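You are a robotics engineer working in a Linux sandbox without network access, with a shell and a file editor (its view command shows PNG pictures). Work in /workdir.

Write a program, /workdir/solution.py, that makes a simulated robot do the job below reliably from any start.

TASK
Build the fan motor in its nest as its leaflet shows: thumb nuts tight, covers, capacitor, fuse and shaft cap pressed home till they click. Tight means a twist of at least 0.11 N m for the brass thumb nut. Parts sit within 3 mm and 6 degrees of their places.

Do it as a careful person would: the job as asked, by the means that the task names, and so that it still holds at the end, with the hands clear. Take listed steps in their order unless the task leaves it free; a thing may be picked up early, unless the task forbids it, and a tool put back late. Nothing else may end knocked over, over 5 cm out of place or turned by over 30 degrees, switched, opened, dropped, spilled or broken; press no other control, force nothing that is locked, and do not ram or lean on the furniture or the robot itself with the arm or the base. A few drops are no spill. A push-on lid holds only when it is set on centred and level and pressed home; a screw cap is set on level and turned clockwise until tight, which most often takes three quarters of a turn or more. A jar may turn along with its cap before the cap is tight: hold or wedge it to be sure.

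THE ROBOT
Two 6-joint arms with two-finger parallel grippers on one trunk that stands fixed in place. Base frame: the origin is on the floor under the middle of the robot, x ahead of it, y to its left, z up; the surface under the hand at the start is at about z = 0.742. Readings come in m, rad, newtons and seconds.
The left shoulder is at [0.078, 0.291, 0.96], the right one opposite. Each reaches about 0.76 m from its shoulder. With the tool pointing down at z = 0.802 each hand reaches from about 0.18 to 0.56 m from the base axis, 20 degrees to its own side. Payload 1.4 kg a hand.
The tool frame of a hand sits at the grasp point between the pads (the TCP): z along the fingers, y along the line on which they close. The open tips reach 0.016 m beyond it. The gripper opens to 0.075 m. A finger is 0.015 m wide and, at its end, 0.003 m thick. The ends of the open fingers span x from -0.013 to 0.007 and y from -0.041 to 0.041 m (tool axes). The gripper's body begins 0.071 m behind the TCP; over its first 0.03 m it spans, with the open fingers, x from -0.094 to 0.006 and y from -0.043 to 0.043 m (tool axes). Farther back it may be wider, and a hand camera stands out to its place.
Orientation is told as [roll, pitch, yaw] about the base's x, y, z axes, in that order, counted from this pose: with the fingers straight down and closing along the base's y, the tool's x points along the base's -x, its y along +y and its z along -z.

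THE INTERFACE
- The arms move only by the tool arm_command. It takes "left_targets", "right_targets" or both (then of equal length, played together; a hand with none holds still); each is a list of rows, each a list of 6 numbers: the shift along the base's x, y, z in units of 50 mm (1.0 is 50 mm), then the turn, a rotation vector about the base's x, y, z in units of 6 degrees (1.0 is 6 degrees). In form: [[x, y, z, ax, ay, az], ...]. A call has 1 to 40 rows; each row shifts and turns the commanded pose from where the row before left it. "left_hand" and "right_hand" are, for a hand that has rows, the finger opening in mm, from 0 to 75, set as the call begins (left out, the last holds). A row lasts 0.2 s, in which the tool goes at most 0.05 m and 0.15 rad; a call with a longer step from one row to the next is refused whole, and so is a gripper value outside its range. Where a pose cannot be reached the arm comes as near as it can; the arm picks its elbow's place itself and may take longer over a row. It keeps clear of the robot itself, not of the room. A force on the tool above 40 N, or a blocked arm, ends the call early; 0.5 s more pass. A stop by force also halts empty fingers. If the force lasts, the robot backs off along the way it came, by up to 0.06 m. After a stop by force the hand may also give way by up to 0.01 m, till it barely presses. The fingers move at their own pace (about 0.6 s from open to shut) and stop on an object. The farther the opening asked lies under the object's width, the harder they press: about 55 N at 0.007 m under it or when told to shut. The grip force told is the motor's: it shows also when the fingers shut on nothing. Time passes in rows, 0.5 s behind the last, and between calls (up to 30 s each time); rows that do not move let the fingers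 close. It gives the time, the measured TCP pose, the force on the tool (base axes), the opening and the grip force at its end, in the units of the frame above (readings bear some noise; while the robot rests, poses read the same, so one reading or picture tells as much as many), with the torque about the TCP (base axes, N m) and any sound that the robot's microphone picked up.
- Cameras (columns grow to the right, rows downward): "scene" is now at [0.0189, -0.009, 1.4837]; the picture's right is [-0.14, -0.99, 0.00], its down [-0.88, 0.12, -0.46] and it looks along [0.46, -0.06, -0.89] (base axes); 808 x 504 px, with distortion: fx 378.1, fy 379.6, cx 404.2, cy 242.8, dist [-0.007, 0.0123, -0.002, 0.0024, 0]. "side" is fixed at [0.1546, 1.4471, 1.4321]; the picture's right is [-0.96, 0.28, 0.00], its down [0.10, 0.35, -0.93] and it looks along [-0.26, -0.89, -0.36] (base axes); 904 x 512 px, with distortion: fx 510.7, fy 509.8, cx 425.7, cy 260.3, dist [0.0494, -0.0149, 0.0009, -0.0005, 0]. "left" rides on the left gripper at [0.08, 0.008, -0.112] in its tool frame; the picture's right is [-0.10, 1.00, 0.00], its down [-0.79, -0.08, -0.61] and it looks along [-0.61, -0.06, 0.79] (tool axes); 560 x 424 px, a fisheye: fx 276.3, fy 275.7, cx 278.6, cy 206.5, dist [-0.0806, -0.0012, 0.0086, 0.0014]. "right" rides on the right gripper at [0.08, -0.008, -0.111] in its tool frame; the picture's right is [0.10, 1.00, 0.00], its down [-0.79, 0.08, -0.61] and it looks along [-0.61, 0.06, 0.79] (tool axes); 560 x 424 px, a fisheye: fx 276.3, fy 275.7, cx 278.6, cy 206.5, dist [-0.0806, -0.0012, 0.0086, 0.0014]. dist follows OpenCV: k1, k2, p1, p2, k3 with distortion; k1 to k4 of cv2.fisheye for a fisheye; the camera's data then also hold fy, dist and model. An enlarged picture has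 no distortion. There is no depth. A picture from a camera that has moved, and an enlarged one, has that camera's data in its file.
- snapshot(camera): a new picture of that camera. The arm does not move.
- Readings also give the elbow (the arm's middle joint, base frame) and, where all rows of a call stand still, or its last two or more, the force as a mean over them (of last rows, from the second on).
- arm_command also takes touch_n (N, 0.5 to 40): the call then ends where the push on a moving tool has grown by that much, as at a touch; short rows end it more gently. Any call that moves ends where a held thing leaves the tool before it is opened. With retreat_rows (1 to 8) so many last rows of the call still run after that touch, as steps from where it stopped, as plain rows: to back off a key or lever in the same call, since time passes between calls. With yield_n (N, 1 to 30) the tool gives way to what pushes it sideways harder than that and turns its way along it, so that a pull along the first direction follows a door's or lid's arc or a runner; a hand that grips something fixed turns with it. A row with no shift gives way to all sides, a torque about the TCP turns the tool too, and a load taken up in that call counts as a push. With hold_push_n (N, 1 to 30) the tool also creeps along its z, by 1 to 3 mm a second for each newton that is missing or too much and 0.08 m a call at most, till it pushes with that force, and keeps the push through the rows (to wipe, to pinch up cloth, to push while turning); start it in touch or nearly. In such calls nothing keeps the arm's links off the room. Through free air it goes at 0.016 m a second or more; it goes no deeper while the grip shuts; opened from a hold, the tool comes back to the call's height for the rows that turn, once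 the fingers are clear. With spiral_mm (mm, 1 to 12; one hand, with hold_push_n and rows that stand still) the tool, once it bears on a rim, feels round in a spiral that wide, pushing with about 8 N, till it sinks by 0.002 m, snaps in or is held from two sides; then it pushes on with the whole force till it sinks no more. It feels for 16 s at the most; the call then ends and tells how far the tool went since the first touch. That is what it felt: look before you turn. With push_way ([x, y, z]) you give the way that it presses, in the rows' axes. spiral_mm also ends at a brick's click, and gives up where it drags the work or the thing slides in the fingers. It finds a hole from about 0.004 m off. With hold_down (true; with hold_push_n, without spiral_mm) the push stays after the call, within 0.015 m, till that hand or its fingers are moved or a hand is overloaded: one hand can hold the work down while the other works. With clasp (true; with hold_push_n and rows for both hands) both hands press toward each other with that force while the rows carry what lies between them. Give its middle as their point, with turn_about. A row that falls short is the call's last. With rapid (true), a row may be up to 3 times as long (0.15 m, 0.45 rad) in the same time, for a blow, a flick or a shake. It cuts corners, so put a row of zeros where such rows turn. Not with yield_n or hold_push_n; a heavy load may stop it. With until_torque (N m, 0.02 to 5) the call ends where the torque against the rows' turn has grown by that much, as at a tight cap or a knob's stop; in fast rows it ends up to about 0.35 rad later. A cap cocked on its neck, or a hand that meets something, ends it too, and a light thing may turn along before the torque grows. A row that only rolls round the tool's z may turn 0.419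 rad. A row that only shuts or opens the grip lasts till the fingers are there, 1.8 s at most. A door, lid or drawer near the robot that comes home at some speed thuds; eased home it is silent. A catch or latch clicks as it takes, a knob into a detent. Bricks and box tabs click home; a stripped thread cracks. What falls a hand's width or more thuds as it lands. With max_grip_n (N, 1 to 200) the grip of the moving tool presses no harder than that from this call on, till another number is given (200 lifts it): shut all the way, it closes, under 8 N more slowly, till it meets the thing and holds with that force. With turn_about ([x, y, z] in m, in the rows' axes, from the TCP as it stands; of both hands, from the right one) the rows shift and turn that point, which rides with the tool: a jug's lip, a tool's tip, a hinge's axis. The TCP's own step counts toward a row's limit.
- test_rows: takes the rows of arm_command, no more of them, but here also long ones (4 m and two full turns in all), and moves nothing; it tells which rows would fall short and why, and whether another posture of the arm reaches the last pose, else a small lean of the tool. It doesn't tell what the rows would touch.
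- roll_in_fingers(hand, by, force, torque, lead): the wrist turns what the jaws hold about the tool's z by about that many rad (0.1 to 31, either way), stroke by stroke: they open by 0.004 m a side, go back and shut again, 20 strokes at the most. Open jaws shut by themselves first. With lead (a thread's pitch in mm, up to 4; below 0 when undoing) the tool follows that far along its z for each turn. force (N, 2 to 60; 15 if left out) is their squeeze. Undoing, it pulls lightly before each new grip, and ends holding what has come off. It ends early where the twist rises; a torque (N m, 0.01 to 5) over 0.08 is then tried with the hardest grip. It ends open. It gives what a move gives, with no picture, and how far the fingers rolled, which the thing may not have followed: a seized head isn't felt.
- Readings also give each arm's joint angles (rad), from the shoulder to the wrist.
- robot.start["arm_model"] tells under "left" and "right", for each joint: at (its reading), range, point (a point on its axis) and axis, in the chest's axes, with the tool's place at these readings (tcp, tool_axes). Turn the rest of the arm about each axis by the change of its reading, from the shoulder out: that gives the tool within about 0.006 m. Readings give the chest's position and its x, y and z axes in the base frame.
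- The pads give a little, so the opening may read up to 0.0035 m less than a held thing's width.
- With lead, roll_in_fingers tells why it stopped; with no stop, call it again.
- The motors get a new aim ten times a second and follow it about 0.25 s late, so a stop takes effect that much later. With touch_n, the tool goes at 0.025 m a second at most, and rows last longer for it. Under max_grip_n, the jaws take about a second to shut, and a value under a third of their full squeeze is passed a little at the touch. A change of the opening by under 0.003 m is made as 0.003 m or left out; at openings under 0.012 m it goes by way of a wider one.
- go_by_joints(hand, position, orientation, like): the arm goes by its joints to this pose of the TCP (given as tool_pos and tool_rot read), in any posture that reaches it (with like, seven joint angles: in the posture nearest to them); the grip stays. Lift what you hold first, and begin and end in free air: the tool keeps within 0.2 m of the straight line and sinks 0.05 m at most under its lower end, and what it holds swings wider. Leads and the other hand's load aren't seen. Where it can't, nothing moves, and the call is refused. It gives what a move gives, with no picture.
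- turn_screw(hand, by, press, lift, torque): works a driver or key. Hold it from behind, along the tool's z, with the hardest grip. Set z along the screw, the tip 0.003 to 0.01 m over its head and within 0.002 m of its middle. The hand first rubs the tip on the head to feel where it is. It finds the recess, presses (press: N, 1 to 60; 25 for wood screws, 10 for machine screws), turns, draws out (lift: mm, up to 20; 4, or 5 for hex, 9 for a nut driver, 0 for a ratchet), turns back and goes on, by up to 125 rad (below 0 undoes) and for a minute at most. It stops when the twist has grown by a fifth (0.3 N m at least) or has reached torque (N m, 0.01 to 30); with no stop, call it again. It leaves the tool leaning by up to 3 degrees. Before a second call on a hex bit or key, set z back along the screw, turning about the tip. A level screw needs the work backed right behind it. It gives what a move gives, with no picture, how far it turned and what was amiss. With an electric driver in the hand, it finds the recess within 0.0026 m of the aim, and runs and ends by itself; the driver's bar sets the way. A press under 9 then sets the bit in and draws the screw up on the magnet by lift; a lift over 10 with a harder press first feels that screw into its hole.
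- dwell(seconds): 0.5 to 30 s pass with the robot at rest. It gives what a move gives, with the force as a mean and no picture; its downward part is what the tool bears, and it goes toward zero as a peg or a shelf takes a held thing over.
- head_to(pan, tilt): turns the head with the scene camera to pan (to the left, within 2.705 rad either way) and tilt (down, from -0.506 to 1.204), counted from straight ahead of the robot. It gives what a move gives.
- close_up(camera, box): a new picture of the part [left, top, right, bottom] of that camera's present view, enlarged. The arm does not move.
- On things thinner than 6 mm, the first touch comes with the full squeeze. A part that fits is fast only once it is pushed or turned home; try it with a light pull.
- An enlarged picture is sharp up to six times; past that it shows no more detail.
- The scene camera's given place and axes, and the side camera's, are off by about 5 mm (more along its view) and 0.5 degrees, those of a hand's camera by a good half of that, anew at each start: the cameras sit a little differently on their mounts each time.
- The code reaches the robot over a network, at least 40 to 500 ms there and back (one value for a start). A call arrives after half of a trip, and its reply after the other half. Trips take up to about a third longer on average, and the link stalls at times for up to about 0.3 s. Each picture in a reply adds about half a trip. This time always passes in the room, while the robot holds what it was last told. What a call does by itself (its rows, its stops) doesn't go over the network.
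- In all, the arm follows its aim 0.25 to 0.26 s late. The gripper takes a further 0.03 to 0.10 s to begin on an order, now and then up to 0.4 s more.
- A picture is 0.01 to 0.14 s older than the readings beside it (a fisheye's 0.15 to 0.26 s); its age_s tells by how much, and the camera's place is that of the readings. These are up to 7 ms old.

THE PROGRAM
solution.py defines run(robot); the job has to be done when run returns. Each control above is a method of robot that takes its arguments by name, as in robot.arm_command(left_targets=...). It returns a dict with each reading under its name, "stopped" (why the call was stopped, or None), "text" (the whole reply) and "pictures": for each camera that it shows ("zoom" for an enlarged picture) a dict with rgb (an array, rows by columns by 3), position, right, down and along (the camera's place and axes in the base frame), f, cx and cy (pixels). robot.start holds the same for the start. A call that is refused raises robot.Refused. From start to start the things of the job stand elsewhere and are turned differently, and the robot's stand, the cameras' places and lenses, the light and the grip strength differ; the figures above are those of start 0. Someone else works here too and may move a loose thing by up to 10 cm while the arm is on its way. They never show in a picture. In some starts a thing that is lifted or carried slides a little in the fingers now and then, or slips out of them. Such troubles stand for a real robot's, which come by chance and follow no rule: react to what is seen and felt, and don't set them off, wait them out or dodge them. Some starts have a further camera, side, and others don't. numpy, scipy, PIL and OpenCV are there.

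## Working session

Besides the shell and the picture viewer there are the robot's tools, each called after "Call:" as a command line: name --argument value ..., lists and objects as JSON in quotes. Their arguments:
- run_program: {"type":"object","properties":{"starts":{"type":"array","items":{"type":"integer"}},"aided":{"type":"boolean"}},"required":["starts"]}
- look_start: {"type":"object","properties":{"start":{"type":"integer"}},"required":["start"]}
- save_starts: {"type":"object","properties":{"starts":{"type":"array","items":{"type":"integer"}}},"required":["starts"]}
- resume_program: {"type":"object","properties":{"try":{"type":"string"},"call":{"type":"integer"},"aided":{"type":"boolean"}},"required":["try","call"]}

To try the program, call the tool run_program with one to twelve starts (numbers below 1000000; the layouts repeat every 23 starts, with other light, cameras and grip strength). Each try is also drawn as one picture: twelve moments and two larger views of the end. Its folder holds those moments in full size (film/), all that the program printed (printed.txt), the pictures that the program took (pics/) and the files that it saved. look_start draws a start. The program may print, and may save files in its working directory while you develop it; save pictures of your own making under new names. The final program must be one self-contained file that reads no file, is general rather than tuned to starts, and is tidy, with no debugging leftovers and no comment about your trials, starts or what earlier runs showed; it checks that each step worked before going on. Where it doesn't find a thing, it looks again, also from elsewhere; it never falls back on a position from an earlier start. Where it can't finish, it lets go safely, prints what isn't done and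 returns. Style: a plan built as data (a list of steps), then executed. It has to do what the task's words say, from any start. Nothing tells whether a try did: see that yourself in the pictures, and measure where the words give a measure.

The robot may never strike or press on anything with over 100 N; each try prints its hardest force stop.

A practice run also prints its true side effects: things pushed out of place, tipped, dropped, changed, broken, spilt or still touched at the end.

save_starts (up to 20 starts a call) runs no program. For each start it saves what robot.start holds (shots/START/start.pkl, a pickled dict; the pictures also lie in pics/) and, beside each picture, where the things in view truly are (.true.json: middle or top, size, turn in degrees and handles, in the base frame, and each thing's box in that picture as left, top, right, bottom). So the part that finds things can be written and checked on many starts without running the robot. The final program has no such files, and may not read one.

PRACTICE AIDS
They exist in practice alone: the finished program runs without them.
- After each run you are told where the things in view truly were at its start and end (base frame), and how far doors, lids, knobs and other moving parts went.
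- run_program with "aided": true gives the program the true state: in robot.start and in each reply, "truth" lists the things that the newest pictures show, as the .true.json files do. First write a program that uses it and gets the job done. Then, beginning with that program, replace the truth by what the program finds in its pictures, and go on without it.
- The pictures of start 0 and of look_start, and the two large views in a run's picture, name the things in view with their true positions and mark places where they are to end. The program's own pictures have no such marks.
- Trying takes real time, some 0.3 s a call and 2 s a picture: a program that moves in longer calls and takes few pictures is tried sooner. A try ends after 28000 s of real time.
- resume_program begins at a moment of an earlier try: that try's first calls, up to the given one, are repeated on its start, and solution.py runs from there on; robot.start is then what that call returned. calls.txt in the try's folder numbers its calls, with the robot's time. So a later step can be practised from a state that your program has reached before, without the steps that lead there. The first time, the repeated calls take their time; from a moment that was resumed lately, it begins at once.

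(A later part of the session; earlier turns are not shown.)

```bash
cd /workdir; cat src/72_fitting.py src/75_screw.py src/90_plan.py
```

```text
# ---------------------------------------------------------------- fitting a part

class Fitting:
    """A held part on its way down into its seat."""

    OFFSETS = np.array([(0, 0), (0, 0), (1.3, 0), (-1.3, 0), (0, 1), (0, -1), (2.4, 0), (-2.4, 0), (1.2, 1.2), (-1.2, -1.2),
                        (1.2, -1.2), (-1.2, 1.2)]) * MM

    def __init__(self, bench, thing, step, plan):
        self.bench, self.thing, self.step, self.plan, self.hand = bench, thing, step, plan, plan.hand
        self.goal = plan.tool @ inverse(plan.grasp)
        self.seat = pose(carry(bench.pose(bench.nest), np.array(step.seat) * MM), turn_onto(self.goal[:3, 2], UP) @ self.goal[:3, :3])
        self.drops = self.goal[2, 3] > self.seat[2, 3] + 2 * MM
        self.leans = angle_between(self.goal[:3, 2], UP) > 2.5 * DEG
        self.shallow = step.lead < 4
        self.guide = bench.last_built(step.guide)
        self.widest = min(0.45 * thing.kind.bulk.half.min(), 7 * MM)

    @property
    def point(self):
        return self.bench.belief[self.thing][:3, 3]

    def foot(self):
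        return self.bench.pose(self.thing)[:3, 3]

    def height(self):
        return self.foot()[2] - TABLE_Z

    def proud(self):
        """How far the part is over its seat."""
        return self.foot()[2] - self.seat[2, 3]

    def target(self, height, guided=False):
        """The place of the part's foot at a height over the table; if guided, on the axis of the part that it meets."""
        place = np.r_[self.goal[:2, 3], TABLE_Z + height]
        if guided and self.guide is not self.bench.nest:
            place[:2] = carry(self.bench.pose(self.guide), UP * self.guide.kind.height)[:2]
        return place

    def tool(self, place):
        return pose(place, self.goal[:3, :3]) @ inverse(self.bench.belief[self.thing])

    def look(self, place):
        bench = self.bench
        bench.orient(self.hand)
        bench.belief.loosen(self.thing, bench.IN_HAND / 9)
        bench.check_hold(self.hand, self.thing, [place - UP * 0.015])
        bench.study(self.hand, bench.view, self.guide)

    def line_up(self, height):
        for _ in range(4):
            self.look(self.target(height, True))
            over = self.target(height + 8 * MM, True)
            if clearance(gripper(self.hand.width), self.tool(self.goal[:3, 3]), self.bench.obstacles(), 0) < -4 * MM:
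                raise Trouble(f"the {self.thing.name} has moved in the fingers")
            tilt = np.linalg.norm(vector_of(self.bench.pose(self.thing) @ inverse(self.goal)))
            if np.linalg.norm((self.foot() - over) * [1, 1, 0.5]) < 3.5 * MM and tilt < 2 * DEG:
                break
            self.hand.settle(self.hand.line(self.tool(over), 0.01))

    def inside(self, gate, guided):
        """Whether the part is seen to be in a gate. Of a shallow one, its height alone does not tell."""
        miss = self.foot() - self.target(gate - self.step.lead * MM, guided)
        if not self.shallow:
            return np.linalg.norm(miss[:2]) < 4 * MM and self.height() < gate - 2.2 * MM
        miss[2], ray = max(miss[2] - (self.goal - self.seat)[2, 3], 0), unit(self.foot() - self.hand.camera()[:3, 3])
        return np.linalg.norm(miss - ray * (miss @ ray) / 2) < 1.4 * MM

    def enter(self, gate, guided):
        """Pokes the part into a gate; if it meets the rim, rubs it about there until it sinks in or is caught in the middle."""
        hand, drift, extra, trail, on_rim = self.hand, np.zeros(3), np.zeros(3), [], False
        sight = spin(2, heading(self.foot() - hand.camera()[:3, 3]))[:, :2]
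        for k, offset in enumerate(self.OFFSETS):
            place = self.target(gate, guided) + sight @ offset
            if not on_rim:
                if k or abs(self.height() - gate - 7 * MM) > 4 * MM:
                    hand.glide(self.tool(place + UP * 7 * MM))
                hand.home_in(self.point, place + UP * 7 * MM, (1, 1, 4))
                hand.glide(self.tool(place - drift - UP * min(self.step.lead, 4) * MM))
                if not self.shallow and self.inside(gate, guided):
                    return
                drift = np.clip(drift + (self.foot() - place) * [0.5, 0.5, 0], -3 * MM, 3 * MM)
            if self.step.gently:
                hand.rub(self.tool(place - drift - UP * 4 * MM), self.point, 0, 0)
            else:
                hand.rub(self.tool(place + extra - UP * MM), self.point, 1.2 + 0.1 * k, min((1 + k) * MM, self.widest))
            self.look(place)
            aside = np.linalg.norm((self.foot() - self.target(gate, guided))[:2])
            trail.append(self.foot())
            caught = k > 2 and aside < 1.5 * MM and np.ptp(trail[-3:], axis=0).max() < 0.5 * MM and self.height() < gate + MM
            if caught or self.inside(gate, guided):
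                return
            on_rim = not self.step.gently and (aside < 4 * MM or self.height() > gate + MM)
            if on_rim:
                extra = np.clip(extra + (place - self.foot()) * [0.5, 0.5, 0], -4 * MM, 4 * MM)
            else:
                hand.rise(gate + 7 * MM - self.height())
        self.thing.sure = -1.0 if self.thing.sure < 3 else 2.0
        raise Trouble(f"the {self.thing.name} does not go in")

    def lower(self, height, force):
        """Lets the part down to a height, where it bears on what it meets."""
        tool = self.tool(self.target(height))
        self.hand.rub(tool, self.point, force, force * 2 * MM, self.hand.line(tool, 3 * MM))

    def run(self):
        gates, end = np.array(self.step.gates) * MM, self.goal[2, 3] - TABLE_Z
        top = max(self.step.top * MM, end)
        travel(self.bench, self.hand, self.tool(self.target(top + 12 * MM, True)))
        try:
            self.line_up(top)
            for k, gate in enumerate(gates[gates > end + 2 * MM]):
                self.enter(gate, k == 0)
            if not self.shallow:
                self.lower(end, 0 if self.drops else 2)
        except Trouble:
            self.hand.rise(max(0, top + 12 * MM - self.height()))
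            raise

    def accept(self):
        """Takes the part to be as low as its seat, which the camera cannot tell so well."""
        self.bench.belief.values[self.thing] = moved(self.bench.pose(self.thing), -UP * self.proud())

    def sits(self, proud, lean):
        """Whether the part is at most so many mm over its seat, and leans by at most so many degrees."""
        return self.proud() < proud * MM and angle_between(self.bench.pose(self.thing)[:3, 2], UP) < lean * DEG

    def inspect(self):
        """Looks how the part sits once it is let go, from elsewhere too if it does not show well."""
        bench, hand, thing = self.bench, self.hand, self.thing
        hand.settle([hand.q])
        for swivel in (None, -0.6, 0.6):
            bench.put(thing, self.seat, spread((0.8, 0.8, 2), (2, 2, 1)))
            if swivel:
                travel(bench, hand, vantage(bench, hand, self.foot(), 0.17, swivel, 0.3))
            bench.orient(hand)
            if bench.look(hand, thing, spread(3, 6), need=0.45) or thing.clicked:
                return
        thing.lost, thing.built = True, False
        raise Trouble(f"the {thing.name} is not in its seat")

    def thumb(self, most):
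        """Presses on the part, which was let go, with the fingertips."""
        bench, hand, turn = self.bench, self.hand, self.plan.tool[:3, :3]
        opening, height = np.array(self.thing.kind.thumb) * MM
        tip = FINGERTIPS[np.argmin(FINGERTIPS @ turn[2])]
        touch = pose(carry(bench.pose(self.thing), UP * height) - turn @ tip, turn)
        if np.linalg.norm((touch - hand.true())[:3, 3]) > 0.05:
            travel(bench, hand, moved(touch, UP * 0.06), self.plan.opening)
        hand.settle(hand.line(moved(touch, UP * 8 * MM), 0.008))
        hand.grip(opening)
        bench.orient(hand)
        hand.sounds = ""
        hand.rub(touch, tip, 1.5, 0, hand.line(touch, 3 * MM))
        self.press(moved(touch, -UP * self.proud()), tip, most)
        hand.grip(self.plan.opening)
        hand.glide(moved(touch, UP * 0.02))

    def press(self, tool, point, most):
        """Pushes a point of the tool down ever harder, until there is a click; then eases off."""
        hand, force, aim = self.hand, 0, tool
        while force < most and not hand.clicked():
            aim = moved(tool, UP * max(0, (carry(hand.true(), point) - carry(tool, point))[2]))
            force = 0 if hand.push(aim, point, np.linspace(force, force + 4, 4)[1:]) else force + 4
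            if not force:
                break
        hand.push(aim, point, np.linspace(force, 0, 4))
        self.thing.clicked |= hand.clicked()


# ---------------------------------------------------------------- screwing a nut down

TIGHT = 0.125       # N m
THREAD_PITCH = 0.8 * MM
NUT_OPENING = 26 * MM
STROKE_STEP = 7.5 * DEG
BRIEF_SHAKE = np.array([1.5, 1.5, -1.3, -1.3, 1, 1, -0.6, -0.6, 0])


def widest_stroke(bench, nut, seat):
    """The hand that can turn a nut farthest in one go, its pose at the stroke's start, and the stroke's angle."""
    grasps, yaws = grasps_of(nut.kind), np.arange(np.pi, -np.pi, -STROKE_STEP / 2)
    obstacles = bench.obstacles([nut])
    obstacles = obstacles[(obstacles[:, 2] > seat[2] + 2 * MM) & (np.linalg.norm((obstacles[:, :3] - seat)[:, :2], axis=1) > 4 * MM)]
    best = -np.inf, None, None, 0
    for hand, lean in itertools.product(bench.hands, range(17)):
        tools = np.array([pose(seat, spin(2, heading(seat - hand.base) + yaw)) @ grasps.tools[33 + lean] for yaw in yaws])
        reached = hand.reaches(np.array([tools, pose(UP * 0.03) @ tools]), 0.08).all(0)
        gaps = np.array([ok and clearance(gripper(NUT_OPENING), tool, obstacles, 0.005) for ok, tool in zip(reached, tools)])
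        bent = hand.joints(tools)[:, 2] > -0.55
        for fit, risk in (((gaps > 4 * MM) & bent, 0), (gaps > 4 * MM, 0.35), (gaps > 1.5 * MM, 0.75)):
            for run in np.split(np.arange(len(fit)), np.nonzero(np.diff(fit))[0] + 1):
                run = run[max(0, len(run) - 49) // 2:][:49]
                merit = np.log(len(run)) - 0.02 * lean - 0.25 * (hand is not nut.fitting.hand) - risk
                if fit[run[0]] and len(run) > 4 and merit > best[0]:
                    best = merit, hand, tools[run[0]], (len(run) - 1) * STROKE_STEP / 2
    if best[1] is None:
        raise Trouble("no hand can turn the nut")
    return best[1:]


def turn_nut(hand, start, seat, sweep, angle):
    """Strokes a nut clockwise by an angle, or till the fingers slip on it; gives the twist that it then bears."""
    def arc(end, step, rise=0):
        turns = np.linspace(0, end, round(end / step) + 1)
        return hand.joints(np.array([motion(np.r_[UP * rise, -UP * turn], seat) @ start for turn in turns]))

    def ready():
        """Brings the open fingers to the stroke's start, from above if they are caught; tells whether they got there."""
        for _ in range(4):
            if np.linalg.norm((hand.true() - start)[:3, 3]) < 4 * MM:
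                return True
            if hand.pressed():
                hand.glide(moved(hand.true(), UP * 12 * MM), moved(start, UP * 12 * MM))
            hand.settle(hand.line(start, 6 * MM))
        return False

    def stroke(opening, legs):
        """Turns leg by leg, opens and goes back a little higher; gives the twist after each leg for which the hold was good."""
        twists = []
        if ready():
            for leg in legs:
                if hand.move(leg, opening) or abs(hand.width - max(opening, 17 * MM)) > 2 * MM:
                    break
                twists.append(hand.wrench[5])
            back = raised[np.abs(whole - hand.q).sum(1).argmin()::-1]
            hand.settle([*[hand.aim - hand.bias(hand.aim)] * len(legs[:3]), *back, whole[0]], NUT_OPENING, BRIEF_SHAKE)
        return twists

    def measure():
        """The twist in a short stroke, less that which the arm feels with open fingers."""
        idle, loaded = stroke(NUT_OPENING, steps[::2])[1:], stroke(0, steps)[3:]
        return np.mean(loaded) - np.mean(idle) if idle and loaded else 0

    whole, raised = arc(sweep, STROKE_STEP), arc(sweep, STROKE_STEP, min(sweep * 5, 7) * MM)
    steps = arc(min(sweep, 32 * DEG), 4 * DEG)[:, None]
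    for _ in range(int(angle / sweep) + 1):
        twists = stroke(0, [whole])
        if not twists:
            break
        if twists[0] > 0.1 and (twist := measure()) > TIGHT:
            return twist
    return measure()


def screw_down(bench, nut, seat):
    """Turns a nut until it is tight, and sees between whiles how far it has gone down."""
    hand, start, sweep = widest_stroke(bench, nut, seat)
    over, twist = moved(start, UP * 0.024), 0
    travel(bench, hand, over, NUT_OPENING)
    for _ in range(8):
        bench.orient(hand)
        if not bench.choose(hand, nut, [pose(seat + UP * rise * MM) for rise in (0, 3, 6)], spread((0.7, 0.7, 1.5), 1)):
            raise Trouble("the nut is not on its post")
        height = bench.pose(nut)[2, 3] - seat[2]
        if twist > TIGHT and height < 1.5 * MM:
            return
        hand.settle(hand.line(start, 6 * MM))
        twist = turn_nut(hand, start, seat, sweep, 2 * np.pi * (max(height, 0) / THREAD_PITCH + 2))
        lifted = moved(hand.true(), UP * (over - hand.true())[2, 3])
        hand.settle([*hand.line(lifted, 6 * MM), *hand.line(over, 0.01, lifted)])
    raise Trouble("the nut does not come tight")


# ---------------------------------------------------------------- the plan

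@dataclass
class Look:
    """Map the table from the head, with the hands out of sight."""

    def __str__(self):
        return "find the nest and the parts"

    def do(self, bench):
        for hand in bench.hands:
            hand.move([hand.rest])
        bench.survey()


@dataclass
class Calibrate:
    """Learn an arm's errors from a few views of the nest."""
    side: str

    def __str__(self):
        return f"find the {self.side} hand's true place"

    def do(self, bench):
        calibrate(bench, next(hand for hand in bench.hands if hand.side == self.side))


@dataclass
class Place:
    """Fetch a part and set it into its seat."""
    part: str
    seat: tuple             # where its foot ends, in the nest's frame (mm)
    gates: tuple            # heights of its foot at which it has to find a way in (mm)
    guide: str = "nest"     # what it meets at the first gate
    over: float = 0.0       # the height of what it must be lifted over, if that is above the first gate (mm)
    drops: tuple = (0,)     # how far over its seat it may be let go, where the fingers cannot follow (mm)
    tilts: tuple = (0,)     # how far it may lean about the nest's y when let go, to keep the fingers off the posts (deg)
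    lead: float = 4.0       # how far it slips into a gate without being pushed (mm)
    tight: bool = False     # whether it has to be pushed in
    cocks: float = 5.0      # how far it may lean once let go, and be left in (deg)
    gently: bool = False    # whether its guide is loose, and must not be rubbed on

    def __str__(self):
        return f"set the {self.part} in"

    @property
    def top(self):
        return max(self.over, self.gates[0])

    def goals(self, bench):
        seat, half = bench.pose(bench.nest) @ pose(np.array(self.seat) * MM), KINDS[self.part].bulk.half[0]
        return [(seat @ pose(UP * (drop * MM + half * abs(tilt) * DEG), spin(1, tilt * DEG)),
                 (self.top - self.seat[2] - drop + 14) * MM, drop / 3 + abs(tilt) / 2) for drop in self.drops for tilt in self.tilts]

    def do(self, bench):
        thing, plan = fetch(bench, self.part, self.goals(bench))
        plan.hand.sounds = ""
        fitting = thing.fitting = Fitting(bench, thing, self, plan)
        fitting.run()
        if self.tight and not (fitting.drops or fitting.leans):
            fitting.press(fitting.tool(fitting.seat[:3, 3]), fitting.point, 24)
        let_go(bench, plan.hand, plan.opening, 0.025)
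        fitting.inspect()
        if not thing.clicked and not fitting.sits(12 if self.tight else 2.5, self.cocks):
            raise Trouble(f"the {self.part} does not sit right")
        if not self.tight:
            fitting.accept()
        thing.built = True
        bench.placed.append(thing)


@dataclass
class Gather:
    """Bring the parts nearer that the motor would shut off once it is built up."""

    def __str__(self):
        return "gather the parts behind the nest"

    @staticmethod
    def shut_off(bench, thing):
        places = [step for step in PLAN if isinstance(step, Place)]
        turn = max(k for k, step in enumerate(places) if step.part == thing.name)
        motor = np.vstack([carry(bench.pose(bench.nest), KINDS[step.part].skin + np.array(step.seat) * MM) for step in places[:turn + 1]])
        obstacles = np.r_[bench.obstacles(bench.loose()), np.c_[motor, np.full(len(motor), 6 * MM)]]
        return not easiest(sum(starts_of(bench, thing, obstacles), []))

    def do(self, bench):
        for _ in range(8):
            if not any(self.shut_off(bench, thing) and make_room(bench, thing) for thing in bench.loose()):
                break


@dataclass
class PutBack:
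    """Return the wooden stand, unturned, if it had to make way."""

    def __str__(self):
        return "put the stand back"

    def do(self, bench):
        home = bench.stand.home
        if home is not None and np.linalg.norm((T := bench.pose(seek(bench, "stand")))[:3, 3] - home) > 15 * MM:
            set_aside(bench, *fetch(bench, "stand", [(pose(home, T[:3, :3]), 0.035, 0)]))


@dataclass
class Press:
    """Press a part home, if it is not yet: till it clicks or, if it has no catch, till it is seen to be down."""
    part: str
    clicks: bool = True
    force: float = 28.0     # N, for the first of three ever harder tries

    def __str__(self):
        return f"press the {self.part} home"

    def do(self, bench):
        if not bench.placed[-1].built:
            bench.placed[-1].fitting.step.do(bench)
        thing = bench.placed[-1]
        for more in (0, 4, 8):
            if thing.clicked or not self.clicks and thing.fitting.sits(1.5, 4):
                break
            thing.fitting.thumb(self.force + more)
            thing.fitting.inspect()
        if not thing.clicked and not thing.fitting.sits(2.5, 5):
            thing.built = False
            raise Trouble(f"the {self.part} does not go home")
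        if self.clicks and not thing.clicked:
            print(f"The {self.part} is seen to be down, but no click was heard.")
        thing.fitting.accept()


@dataclass
class Screw:
    """Screw the nut that was set on last down tight."""
    seat: tuple

    def __str__(self):
        return "screw the thumb nut tight"

    def do(self, bench):
        screw_down(bench, bench.last_built("nut"), carry(bench.pose(bench.nest), np.array(self.seat) * MM))


TRIES = 7
SHAFT_TOP = 149.3
PLAN = [
    Look(), Calibrate("left"), Calibrate("right"),
    Place("fuse", (-66, 0, 13), (17,), tilts=(0, -4, -8), lead=2.6, tight=True, cocks=10), Press("fuse"),
    Place("capacitor", (66, 0, 13), (17,), tilts=(0, 4, 8), lead=2.4, tight=True, cocks=10), Press("capacitor"),
    Place("bush", (0, 0, 13), (23.1,), lead=1.2, tight=True), Press("bush", clicks=False),
    Place("felt ring", (0, 0, 13), (33,), drops=(10, 14), tight=True, cocks=22),
    Press("felt ring", clicks=False, force=4),
    Place("black cover", (0, 0, 13), (29,), "felt ring", drops=(0, 3, 6, 10), tight=True), Press("black cover"),
    Place("spacer", (0, 0, 35.5), (38,), "black cover", lead=2.5),
    Gather(),
    Place("stator", (0, 0, 38), (88,)),
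    Place("rotor", (0, 0, 14.3), (47.5,), "spacer", over=80, gently=True),
    Place("spacer", (0, 0, 70), (SHAFT_TOP,), "rotor", drops=(0, 4, 8)),
    Place("shield", (0, 0, 68), (133.5, 100), "rotor"),
    *(step for x, y in POSTS for step in (Place("nut", (x, y, 92.3), (100,)), Screw((x, y, 86.8)))),
    Place("bush", (0, 0, 86.8), (SHAFT_TOP,), "rotor", tight=True), Press("bush", clicks=False),
    Place("felt ring", (0, 0, 86.8), (106.8,), "rotor", over=SHAFT_TOP, drops=(10, 14), tight=True, cocks=22),
    Press("felt ring", clicks=False, force=4),
    Place("blue cover", (0, 0, 86.8), (128.8, 102.8), "rotor", over=SHAFT_TOP, drops=(0, 3, 6, 10), tight=True),
    Press("blue cover"),
    Place("shaft cap", (0, 0, 129.5), (SHAFT_TOP,), "rotor", tight=True), Press("shaft cap"),
    PutBack(),
]


def perform(bench, step):
    """Does a step, with a fresh look at the table after each mishap; tells whether it worked."""
    for _ in range(TRIES):
        with tolerated():
            step.do(bench)
            return True
        with tolerated():
            clear_hands(bench)
            bench.survey()
    return False


def run(robot):
    bench = Bench(robot, [step.part for step in PLAN if isinstance(step, Place)])
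    for k, step in enumerate(PLAN):
        if not perform(bench, step):
            print("Not done:", "; ".join(map(str, PLAN[k:])))
            break
    with tolerated():
        clear_hands(bench)
```

```bash
cd /workdir; cat src/20_models.py src/35_survey.py
```

```text
# ---------------------------------------------------------------- the things of the job

STANDING, LYING, UPSIDE_DOWN, ON_EDGE = range(4)
ATTITUDES = np.eye(3), spin(1, np.pi / 2), spin(0, np.pi), spin(0, np.pi / 2)


@dataclass
class Mark:
    """Pairs of close places on a face (mm), some of which differ in brightness by over `level` if its sign is 1, and none if it is -1."""
    pairs: np.ndarray
    normal: np.ndarray
    sign: int
    level: float


@dataclass(eq=False)
class Kind:
    """A sort of thing. Its z is up when it is built in, from its foot; sizes are in mm."""
    solids: list
    colours: tuple          # dark and bright end of each of its colours, in balanced light
    holds: tuple = ()       # how far down, as heights over its foot, the fingertips may reach; the best first
    jaws: tuple = (0, 0)    # its width there along x and y
    turns: int = 0          # how many turns about z leave it the same; 0 if it is round
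    reversible: bool = False
    stands: bool = True     # whether it is likely to be found standing
    lies: bool = False
    marks: tuple = ()       # what tells its ends apart
    squash: float = 99.0    # how far under its width the fingers are sent
    thumb: tuple = ()       # the opening with which the fingertips press on it, and at what height
    weight: float = 0.0     # N

    def __post_init__(self):
        self.corners = np.vstack([solid.corners for solid in self.solids])
        self.height = self.corners[:, 2].max()
        self.middle = UP * self.height / 2
        self.radius = np.linalg.norm(self.corners - self.middle, axis=1).max()
        self.skin = np.vstack([solid.skin() for solid in self.solids if np.ptp(solid.z) > MM])
        self.bulk = max(self.solids, key=lambda solid: solid.half.prod())
        self.square = abs(self.height / 2 - self.bulk.half[1]) < 2 * MM
        self.attitudes = [STANDING, LYING] + [UPSIDE_DOWN] * (not self.reversible and not self.marks) + [ON_EDGE] * (self.turns == 2 and not self.square)

    def attitude(self, T):
        """How it rests at a pose, as far as its outline shows."""
        if abs(T[2, 2]) > 0.7 or abs(T[2, 1]) > 0.7 and self.turns == 2 and self.square:
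            return UPSIDE_DOWN if T[2, 2] < 0 and UPSIDE_DOWN in self.attitudes else STANDING
        return ON_EDGE if abs(T[2, 1]) > 0.7 and ON_EDGE in self.attitudes else LYING

    def turned_over(self, T, angle=np.pi):
        return T @ motion(np.r_[0, 0, 0, angle, 0, 0], self.middle)

    def resting(self, place, yaw, attitude):
        """Its pose on the table with its bulk over a place; if it lies, with its top toward `yaw`."""
        turn = spin(2, yaw) @ ATTITUDES[attitude]
        height = -((self.corners - self.bulk.middle) @ turn[2]).min()
        return pose(np.r_[place[:2], TABLE_Z + height] - turn @ self.bulk.middle, turn)


def four(x, y):
    return [(x, y), (-x, y), (-x, -y), (x, -y)]


def label(x, y, z, *bands):
    """Marks for a box: large print on its top, bands with and without print on its broad faces, and none elsewhere."""
    def patch(normal, sign, xs, ys, zs, lag=(0, 0.6, 0)):
        grid = np.array(list(itertools.product(xs, ys, zs)))
        return Mark(np.array([grid - lag, grid + lag]), np.array(normal), sign, 0.08)

    across, deep = np.linspace(-0.65 * y, 0.65 * y, 21), np.linspace(-0.3 * x, 0.3 * x, 6)
    return (patch(UP, 1, deep, across, [z]), patch(-UP, -1, deep, across, [0]),
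            *(patch((0, side, 0), -1, deep, [side * y], np.linspace(0.2 * z, 0.8 * z, 21), (0, 0, 0.6)) for side in (1, -1)),
            *(patch((side, 0, 0), sign, [side * x], across, np.linspace(low, high, 6)) for side in (1, -1) for sign, low, high in bands))


def mouth(radius, step, height):
    """Marks for a cap: the edge of a hole in its foot and a step round its top, and neither at the other end."""
    ring = spin(2, np.arange(48) * np.pi / 24)[:, :, 0]
    ends = [Mark(np.array([ring * 3, ring * 5.3]) + UP * z, -sign * UP, sign, 0.3) for z, sign in ((0, 1), (height, -1))]
    return (*ends, *(Mark(np.array([[radius * way + UP * (z + up + lag) for way in arc for up in np.linspace(-0.7, 0.7, 8)] for lag in (-0.3, 0.3)]),
                          arc[3], sign, 0.025) for arc in np.split(ring, 8) for z, sign in ((step, 1), (height - step, -1))))


def cover(colour):
    return Kind([Prism(21.2, (0, 20.5), bore=19, bevel=0.4, shows="tbs"),
                 Prism(21.2, (20.5, 22.5), bore=5.1, bevel=0.4, mouth=0.8, shows="tT"),
                 Prism(11.5, (22, 25), bore=8.8, bevel=0.4, mouth=0.8, shows="tT")],
                (colour,), holds=(10, 14, 17), jaws=(42.4, 42.4), thumb=(31, 22.5))


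POSTS = four(31.5, 31.5)
MAT = (77, 94, 76)
GREEN = ((48, 59, 47), (92, 112, 91))
BROWN = ((66, 48, 40), (128, 94, 78))
WOOD = ((105, 70, 38), (200, 146, 92))
STEEL = ((115, 110, 102), (215, 210, 204))
PAPER = ((160, 152, 132), (240, 232, 210))
BLACK = ((20, 21, 19), (82, 78, 75))

NEST = Kind([Prism((92.5, 52.4), (0, 9.6), 0.3), Prism((79.9, 39.8), (9.6, 13), 8, shows="t"),
             Prism(10.6, (12.6, 23.1), bore=8.55, bevel=0.4, mouth=0.8, shows="tsT"),
             Prism((12.4, 22.5), (13, 17), 0.3, bore=(9.5, 19.6), at=(66, 0), shows="tbTBo"),
             Prism((10.45, 14.5), (13, 17), 0.3, bore=(7.55, 11.6), at=(-66, 0), shows="tbTBo"),
             *(Prism(6, (13, 49.85), at=at) for at in POSTS),
             *(Prism(2.32, (49.8, 88), at=at, shows="s") for at in POSTS),
             *(Prism(2.5, (88, 100), at=at, bevel=0.8, shows="tso") for at in POSTS),
             *(Prism(2.8, (12.4, 15.1), at=at, shows="t") for at in four(86.2, 46.2)),
             *(Prism((16.8, 6.4), (9.6, 12.4), 0.3, at=at, shows="") for at in four(75.7, 46.2)),
             *(Prism((6.2, 10.7), (9.6, 12.4), 0.3, at=at, shows="") for at in four(86.3, 29.1))],
            (WOOD, STEEL), turns=1)

KINDS = {
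    "stator": Kind([Prism(40, (12, 30), 8.2, bore=23.5), Prism(34.8, (0, 12), bore=26, shows=""),
                    Prism(34.8, (30, 41.5), bore=26, bevel=3, shows="to"),
                    *(Prism(3, (29.9, 30), at=at, shows="t") for at in POSTS)],
                   (((100, 50, 20), (215, 125, 62)), BLACK), holds=(32,), jaws=(69.6, 69.6), turns=4, weight=5.6),
    "shield": Kind([Prism(40, (15.8, 18.8), 8.2, bore=4.8, shows="tb"),
                    Prism(10.55, (18.4, 28.7), bore=8.55, bevel=0.4, mouth=0.8, shows="tsT"),
                    *(Prism(6, (0, 15.8), at=at, bore=2.9, shows="bs") for at in POSTS),
                    *(Prism(2.85, (18.7, 18.8), at=at, shows="t") for at in POSTS),
                    *(Prism(5.2, (18.7, 18.8), at=at, shows="t") for at in ((29, 0), (0, 29), (-29, 0), (0, -29)))],
                   (STEEL,), holds=(20.3,), jaws=(21.1, 21.1), turns=4, weight=0.7),
    "rotor": Kind([Prism(4, (0, 33.3), bevel=1.2, shows="bs"), Prism(22.5, (33.3, 55.6), bevel=1.55),
                   Prism(4, (54.4, 135), bevel=1.2, shows="ts")],
                  (STEEL,), holds=(68, 90, 112, 14), jaws=(8, 8), lies=True, weight=2.6),
    "blue cover": cover(((25, 42, 62), (88, 118, 168))),
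    "black cover": cover(BLACK),
    "felt ring": Kind([Prism(18, (0, 16), bore=11.2, bevel=0.3)], (((115, 106, 82), (228, 210, 168)),),
                      holds=(8, 11), jaws=(36, 36), reversible=True, squash=3.5, thumb=(27, 16)),
    "capacitor": Kind([Prism((9, 19), (0, 30), 0.9, bevel=0.9)], (BLACK, ((70, 66, 62), (118, 110, 102))), holds=(12,), jaws=(18, 38), turns=2, thumb=(0, 30),
                      stands=False, lies=True, marks=label(9, 19, 30, (1, 19, 25), (-1, 2.5, 6))),
    "fuse": Kind([Prism((7, 11), (0, 24), 0.6, bevel=0.6)], (((125, 120, 108), (240, 232, 218)),),
                 holds=(9,), jaws=(14, 22), turns=2, thumb=(0, 24), stands=False, lies=True, marks=label(7, 11, 24, (1, 15.5, 19.5), (-1, 13.1, 13.9), (-1, 2.5, 5.5))),
    "shaft cap": Kind([Prism(7.5, (0, 20.1), bevel=0.4, shows="tbso"), Prism(7.2, (20.1, 21.7), shows="to"),
                       Prism(4.8, (21.7, 23.3), shows="")], (((112, 88, 14), (232, 190, 54)),),
                      holds=(6,), jaws=(15, 15), thumb=(0, 23.3), stands=False, lies=True, marks=mouth(7.4, 20, 23.3)),
    "spacer": Kind([Prism(8, (0, 12), bore=4.5, bevel=0.4, mouth=0.8, shows="tbsT")], (((55, 16, 12), (175, 76, 65)),),
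                   holds=(3.5, 5.5), jaws=(16, 16), reversible=True),
    "nut": Kind([Prism(8.7, (3.7, 14), bore=2.9, mouth=0.8, shows="tbT"), Prism(8.97, (4.5, 13.2), bore=8, shows="s"),
                 Prism(6.4, (0, 3.7), bore=2.9, shows="bs")],
                (((52, 43, 12), (235, 200, 95)),), holds=(4,), jaws=(18, 18)),
    "bush": Kind([Prism(8, (0, 20), bore=4.5, bevel=0.4, mouth=0.8, shows="tbsT")], (((42, 27, 8), (215, 158, 90)),),
                 holds=(12,), jaws=(16, 16), thumb=(10, 20), reversible=True),
    "stand": Kind([Prism(33.4, (0, 7.8), bevel=0.5), Prism(26.1, (7.8, 44.8), bore=4.8, bevel=0.5, shows="tsT")],
                  (WOOD,), holds=(28, 35), jaws=(52.2, 52.2), turns=1, weight=0.7),
}

LEAFLET = Hull([(x, y, z) for x in (-215, 215) for y, z in ((0, 0), (160, 260), (165, 0))])
LEAFLET_FACE = np.array([(x, 0.615 * z, z) for x in np.arange(-0.215, 0.22, 0.012) for z in np.arange(0, 0.265, 0.012)])
SHELF = Hull(list(itertools.product((-110, 168), (-435, 435), (800, 863))))
SHELF_EDGE = np.array([(x, y, z) for y in np.arange(-0.435, 0.44, 0.015) for x, z in (
    *((0.168, z) for z in np.linspace(0.8, 0.863, 5)), *((x, 0.863) for x in np.arange(0.033, 0.16, 0.015)))])

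FINGER = [(6.5, 0, 16), (-5.5, 0, 16), (6.5, 3, 16), (-5.5, 3, 16), (-19, 0, 0), (-19, 7, 0), (7, 7, 0), (7, 0, -70),
          (7, 29, -70), (7, 27, -48), (-64, 0, -42), (-64, 26, -42), (-90, 0, -65), (-90, 29, -65)]
FINGERTIPS = np.array([(6.5, 0, 16), (-5.5, 0, 16)]) * MM
PAD = np.array([-1, 0, 10]) * MM
SIGHT = np.array([-0.55, 0, 0.83])
OPEN_FINGERS = [Wire([(x, side * (37.5 + y), z) for x, y, z in line]) for side in (1, -1) for line in (
    [(6.3, 0, 15.6), (-4.5, 0, 15.5), (-12.2, 0, 7.5), (-18.9, 0, -0.6), (-31.8, 0, -20.7), (-45, 0, -40.8)],
    [(7.8, 1.8, 13.6), (7.8, 3, 7.6), (7.9, 4.2, -0.4)])]
HAND_BODY = [Hull(list(itertools.product(*box))) for box in (
    ((-95, 8), (-46, 46), (-64, -102)), ((-80, -8), (-36, 36), (-100, -270)),
    ((0, 80), (-14, 14), (-117, -131)))]
HAND_BODY.append(Hull(np.array(list(itertools.product((-12, 12), (-20, 20), (-12, 12)))) @ spin(1, 38 * DEG) + (87, 0, -121.5)))


@functools.lru_cache(None)
def fingers(opening_mm):
    return [Hull([(x, side * (y + opening_mm / 2), z) for x, y, z in FINGER]) for side in (1, -1)]


def gripper(opening):
    return fingers(round(opening / MM)) + HAND_BODY


# ---------------------------------------------------------------- finding things

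def stitch(pictures):
    """One picture from enlarged parts of the same view, exposed like the darkest; and what is white in each part."""
    f = pictures[0]["f"]
    centres = [np.array([p["cx"], p["cy"]]) * f / p["f"] for p in pictures]
    centre = np.max(centres, 0)
    size = np.max([centre - c + np.array(p["rgb"].shape[1::-1]) * f / p["f"] for p, c in zip(pictures, centres)], 0)
    layers = [cv2.warpAffine(p["rgb"], np.c_[np.eye(2) * f / p["f"], centre - c], (int(size[0]) - 1, int(size[1]) - 1))
              for p, c in zip(pictures, centres)]
    covered = [cv2.erode(np.uint8(layer.max(-1) > 0), np.ones((3, 3))) > 0 for layer in layers]
    links, ratios = [np.ones(len(layers))], [0.0]
    for i, j in itertools.combinations(range(len(layers)), 2):
        a, b = (layer[covered[i] & covered[j]].ravel() for layer in (layers[i], layers[j]))
        fair = (np.minimum(a, b) > 30) & (np.maximum(a, b) < 230)
        if fair.sum() > 1000:
            links.append(np.eye(len(layers))[i] - np.eye(len(layers))[j])
            ratios.append(np.log(a[fair].mean() / b[fair].mean()))
    exposures = np.linalg.lstsq(np.array(links), ratios, rcond=None)[0]
    shares, rgb = np.exp(exposures.min() - exposures), np.zeros_like(layers[0])
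    for k in np.argsort(shares):
        rgb[covered[k]] = layers[k][covered[k]] * shares[k]
    return dict(pictures[0], rgb=rgb, cx=centre[0], cy=centre[1]), 255 * shares


def white_balance(rgb):
    """The gains that give the green work mat its plain colour."""
    pixels = rgb[::3, ::3].reshape(-1, 3).astype(np.float32)
    green = pixels[(pixels[:, 1] > 1.1 * pixels[:, 0]) & (pixels[:, 1] > 1.1 * pixels[:, 2]) & (pixels[:, 1] > 40)]
    return np.float32(MAT) / np.median(green, 0) if len(green) > 200 else np.ones(3, np.float32)


def shades(rgb):
    """Two measures of hue and a weak one of brightness."""
    return np.log(np.float32(rgb) + 8) @ np.float32([[1, 0, 0], [-1, -1, 0.5], [0, 1, 0]])


@dataclass(eq=False)
class Sighting:
    kind: Kind
    pose: np.ndarray
    score: float

    @property
    def middle(self):
        return carry(self.pose, self.kind.bulk.middle)

    def meets(self, other):
        """Whether the other's middle lies within this one's bulk, as seen from above."""
        local = carry(inverse(self.pose), np.r_[other.middle[:2], self.middle[2]])
        return (self.kind.bulk.planes @ np.r_[local, 1]).max() < 5 * MM


def best_of(sightings, wanted):
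    """Sightings for a list of kinds, the surest first; no two take up the same room."""
    found, wanted = [], list(wanted)
    for one in sorted(sightings, key=lambda one: -one.score):
        apart = not any(one.meets(other) or other.meets(one) for other in found)
        if one.score > 0.15 and one.kind in wanted and apart:
            found.append(one)
            wanted.remove(one.kind)
    return found


class Survey:
    """A view laid out flat on the table, and the search for things in it."""

    CELL = 2 * MM

    def __init__(self, view, whites=(255,)):
        gains = white_balance(view.rgb)
        self.view, self.whites = view, np.outer(np.unique(np.round(whites, -1)), gains)
        self.shade = shades(cv2.GaussianBlur(view.rgb, (0, 0), 0.8) * gains)
        x, y = np.meshgrid(np.arange(0.1, 0.95, self.CELL), np.arange(-0.8, 0.8, self.CELL), indexing="ij")
        self.cells = np.stack([x, y, np.full_like(x, TABLE_Z)], -1)
        self.pixels = view.project(self.cells)
        self.seen = view.holds(self.pixels, 2) & (view.depth(self.cells) > 0.02)
        self.flat = self.flatten(self.shade)
        self.mat = self.likeness(self.flat, GREEN, BROWN) * self.seen
        self.bare = self.blur(self.mat, 2 * MM) > 0.35
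        self.table, patches = np.zeros_like(self.bare), cv2.findNonZero(cv2.erode(np.uint8(self.bare), np.ones((15, 15))))
        if patches is not None:
            self.table = cv2.fillConvexPoly(np.uint8(self.table), cv2.convexHull(patches), 1) > 0

    def likeness(self, shade, *colours):
        """How well, from 0 to 1, each shade lies in the range of one of the colours, overexposed or not."""
        best, glaring = 0, [np.minimum(np.outer((0.8, 1.05), bright), white)
                            for _, bright in colours for white in self.whites if (bright > white).any()]
        for colour in (*colours, *glaring):
            dark, bright = shades(colour)
            along = np.clip((shade[..., 2:] - dark[2]) / max(bright[2] - dark[2], 1e-3), 0, 1)
            width = 0.06 + 0.1 * np.linalg.norm(dark[:2])
            best = np.maximum(best, np.exp(-0.5 * ((shade - dark - along * (bright - dark)) ** 2).sum(-1) / width ** 2))
        return best

    def flatten(self, image):
        return self.view.sample(image, self.pixels)

    def blur(self, image, width):
        size = (2 * round(width / self.CELL) + 1,) * 2
        return cv2.blur(cv2.blur(cv2.blur(np.float32(image), size), size), size).clip(0)

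    def blobs(self, masks, radius, count, alone=True):
        """The pixels where some masks of the flat map gather most, at a size and with the mat round them."""
        score = np.prod([self.blur(mask, radius * 0.9) for mask in masks], 0) ** (1 / len(masks))
        if alone:
            around = self.blur(np.minimum(self.mat * 2, 1), radius * 0.6 + 0.02)
            score = (score - 0.5 * self.blur(np.max(masks, 0), radius * 2) / len(masks) ** 2) * around ** 2
        size = 2 * int(radius / self.CELL) + 1
        rows, cols = np.nonzero((score == cv2.dilate(score, np.ones((size, size)))) & (score > 0.005))
        order = np.argsort(-score[rows, cols])[:count]
        return list(self.pixels[rows[order], cols[order]])

    def plausible(self, kind, T, others):
        """How much the picture has the kind's colours inside its outline, and the mat round it."""
        inside, covered = self.view.silhouette([(kind.solids, T)]), self.view.silhouette(others)
        u, v, w, h = cv2.boundingRect(inside)
        box = np.s_[max(v - 12, 0):v + h + 12, max(u - 12, 0):u + w + 12]
        shade, inside, free = self.shade[box], inside[box], covered[box] == 0
        rim = (cv2.dilate(inside, np.ones((15, 15))) > cv2.dilate(inside, np.ones((5, 5)))) & free
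        inside = (inside > 0) & free
        if inside.sum() < 30 or rim.sum() < 30:
            return 0.0
        own, mat = self.likeness(shade, *kind.colours), self.likeness(shade, GREEN, BROWN)
        return min(1, own[inside].mean() / 0.55) * min(1, mat[rim].mean() / 0.35) * (1 - 0.6 * own[rim].mean())

    def examine(self, kind, pixel, others, attitudes, leniency=0.0):
        """The best fit of the kind near a pixel, standing or lying and at any turn."""
        view, sightings = self.view, []
        for support, T in view.resting_fits(kind, pixel, others, attitudes, 0.007 + 0.6 * kind.bulk.half.min()):
            colour = leniency + (1 - leniency) * self.plausible(kind, T, others)
            usual = kind.lies if T[2, 2] < 0.7 else kind.stands
            sightings.append(Sighting(kind, T, support ** 2 * colour * (1 if usual else 0.6)))
        best = max(sightings, key=lambda one: one.score)
        if kind.marks and best.score > 0.1:
            T = view.right_way_round(kind, best.pose, others)[0]
            best.pose = view.fit([(kind.solids, T)], others, best.middle, spread((3, 3, 0.3), (0.2, 0.2, 4))).motion @ T
        return best

    def allows(self, kind, T, others):
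        """Whether a thing may still have a pose: it is seen there, or the place is hidden."""
        if self.view.visible(carry(T, kind.skin), others).mean() < 0.5:
            return True
        fit = self.view.fit([(kind.solids, T)], others, carry(T, kind.middle), spread((3, 3, 0.3), (0.2, 0.2, 3)), 6 * MM)
        return fit.support ** 2 * self.plausible(kind, fit.motion @ T, others) > 0.25

    def leaflet(self, nest):
        """The pose of the leaflet behind the nest: its foot runs along x, and it leans toward y."""
        paper = self.blur(self.likeness(self.flat, PAPER) * self.seen, 3 * MM)
        facing = spin(2, 0 if nest[0, 1] > 0 else np.pi)

        def step(T, along):
            cells = [(carry(T, np.c_[along, np.full((len(along), 2), (y, 0))]) - self.cells[0, 0]) / self.CELL
                     for y in (8 * MM, -8 * MM)]
            behind, before = (self.view.sample(paper, c[:, 1::-1]) for c in cells)
            return behind - before

        feet = (nest @ pose(turn=facing) @ pose((0, back, 0), spin(2, turn * DEG))
                for back in np.arange(0.07, 0.35, 0.004) for turn in range(-15, 16, 2))
        foot = max(feet, key=lambda T: step(T, np.linspace(-0.12, 0.2, 30)).sum())
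        along = np.arange(-0.45, 0.45, 0.005)
        return foot @ pose((along[np.argmax(np.convolve(step(foot, along), np.ones(85), "same"))], 0, 0))

    def find(self, wanted, others, area, doubts=(), thorough=False):
        """Sightings for a list of kinds.

        Doubts are pairs of a kind and a place where it was sought in vain. A thorough search tries whatever
        is not mat, in any attitude, and goes less by colour.
        """
        area = area & self.seen & (self.flatten(self.view.silhouette(others)) == 0)
        sightings = []
        for kind in dict.fromkeys(wanted):
            radius, count = kind.bulk.half.mean(), wanted.count(kind) + 4
            pixels = self.blobs([self.likeness(self.flat, colour) * area for colour in kind.colours], radius, count, kind is not NEST)
            if thorough:
                odd = self.blobs([np.maximum(1 - 2 * self.mat, 0) * area], radius, count + 3)
                sightings += [self.examine(kind, pixel, others, (STANDING, LYING), 0.35) for pixel in pixels + odd]
            else:
                attitudes = [STANDING] * kind.stands + [LYING] * kind.lies
                sightings += [self.examine(kind, pixel, others, attitudes) for pixel in pixels]
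        for one, (kind, place) in itertools.product(sightings, doubts):
            one.score *= 0.4 if one.kind is kind and np.linalg.norm(one.middle - place) < 15 * MM else 1
        found = best_of(sightings, wanted)
        for one in sightings:
            larger = [(other.kind.solids, other.pose) for other in found if other.kind.radius > 2 * one.kind.radius]
            one.score *= 1 if self.view.visible(one.middle[None], larger)[0] else 0.3
        return best_of(sightings, wanted)
```

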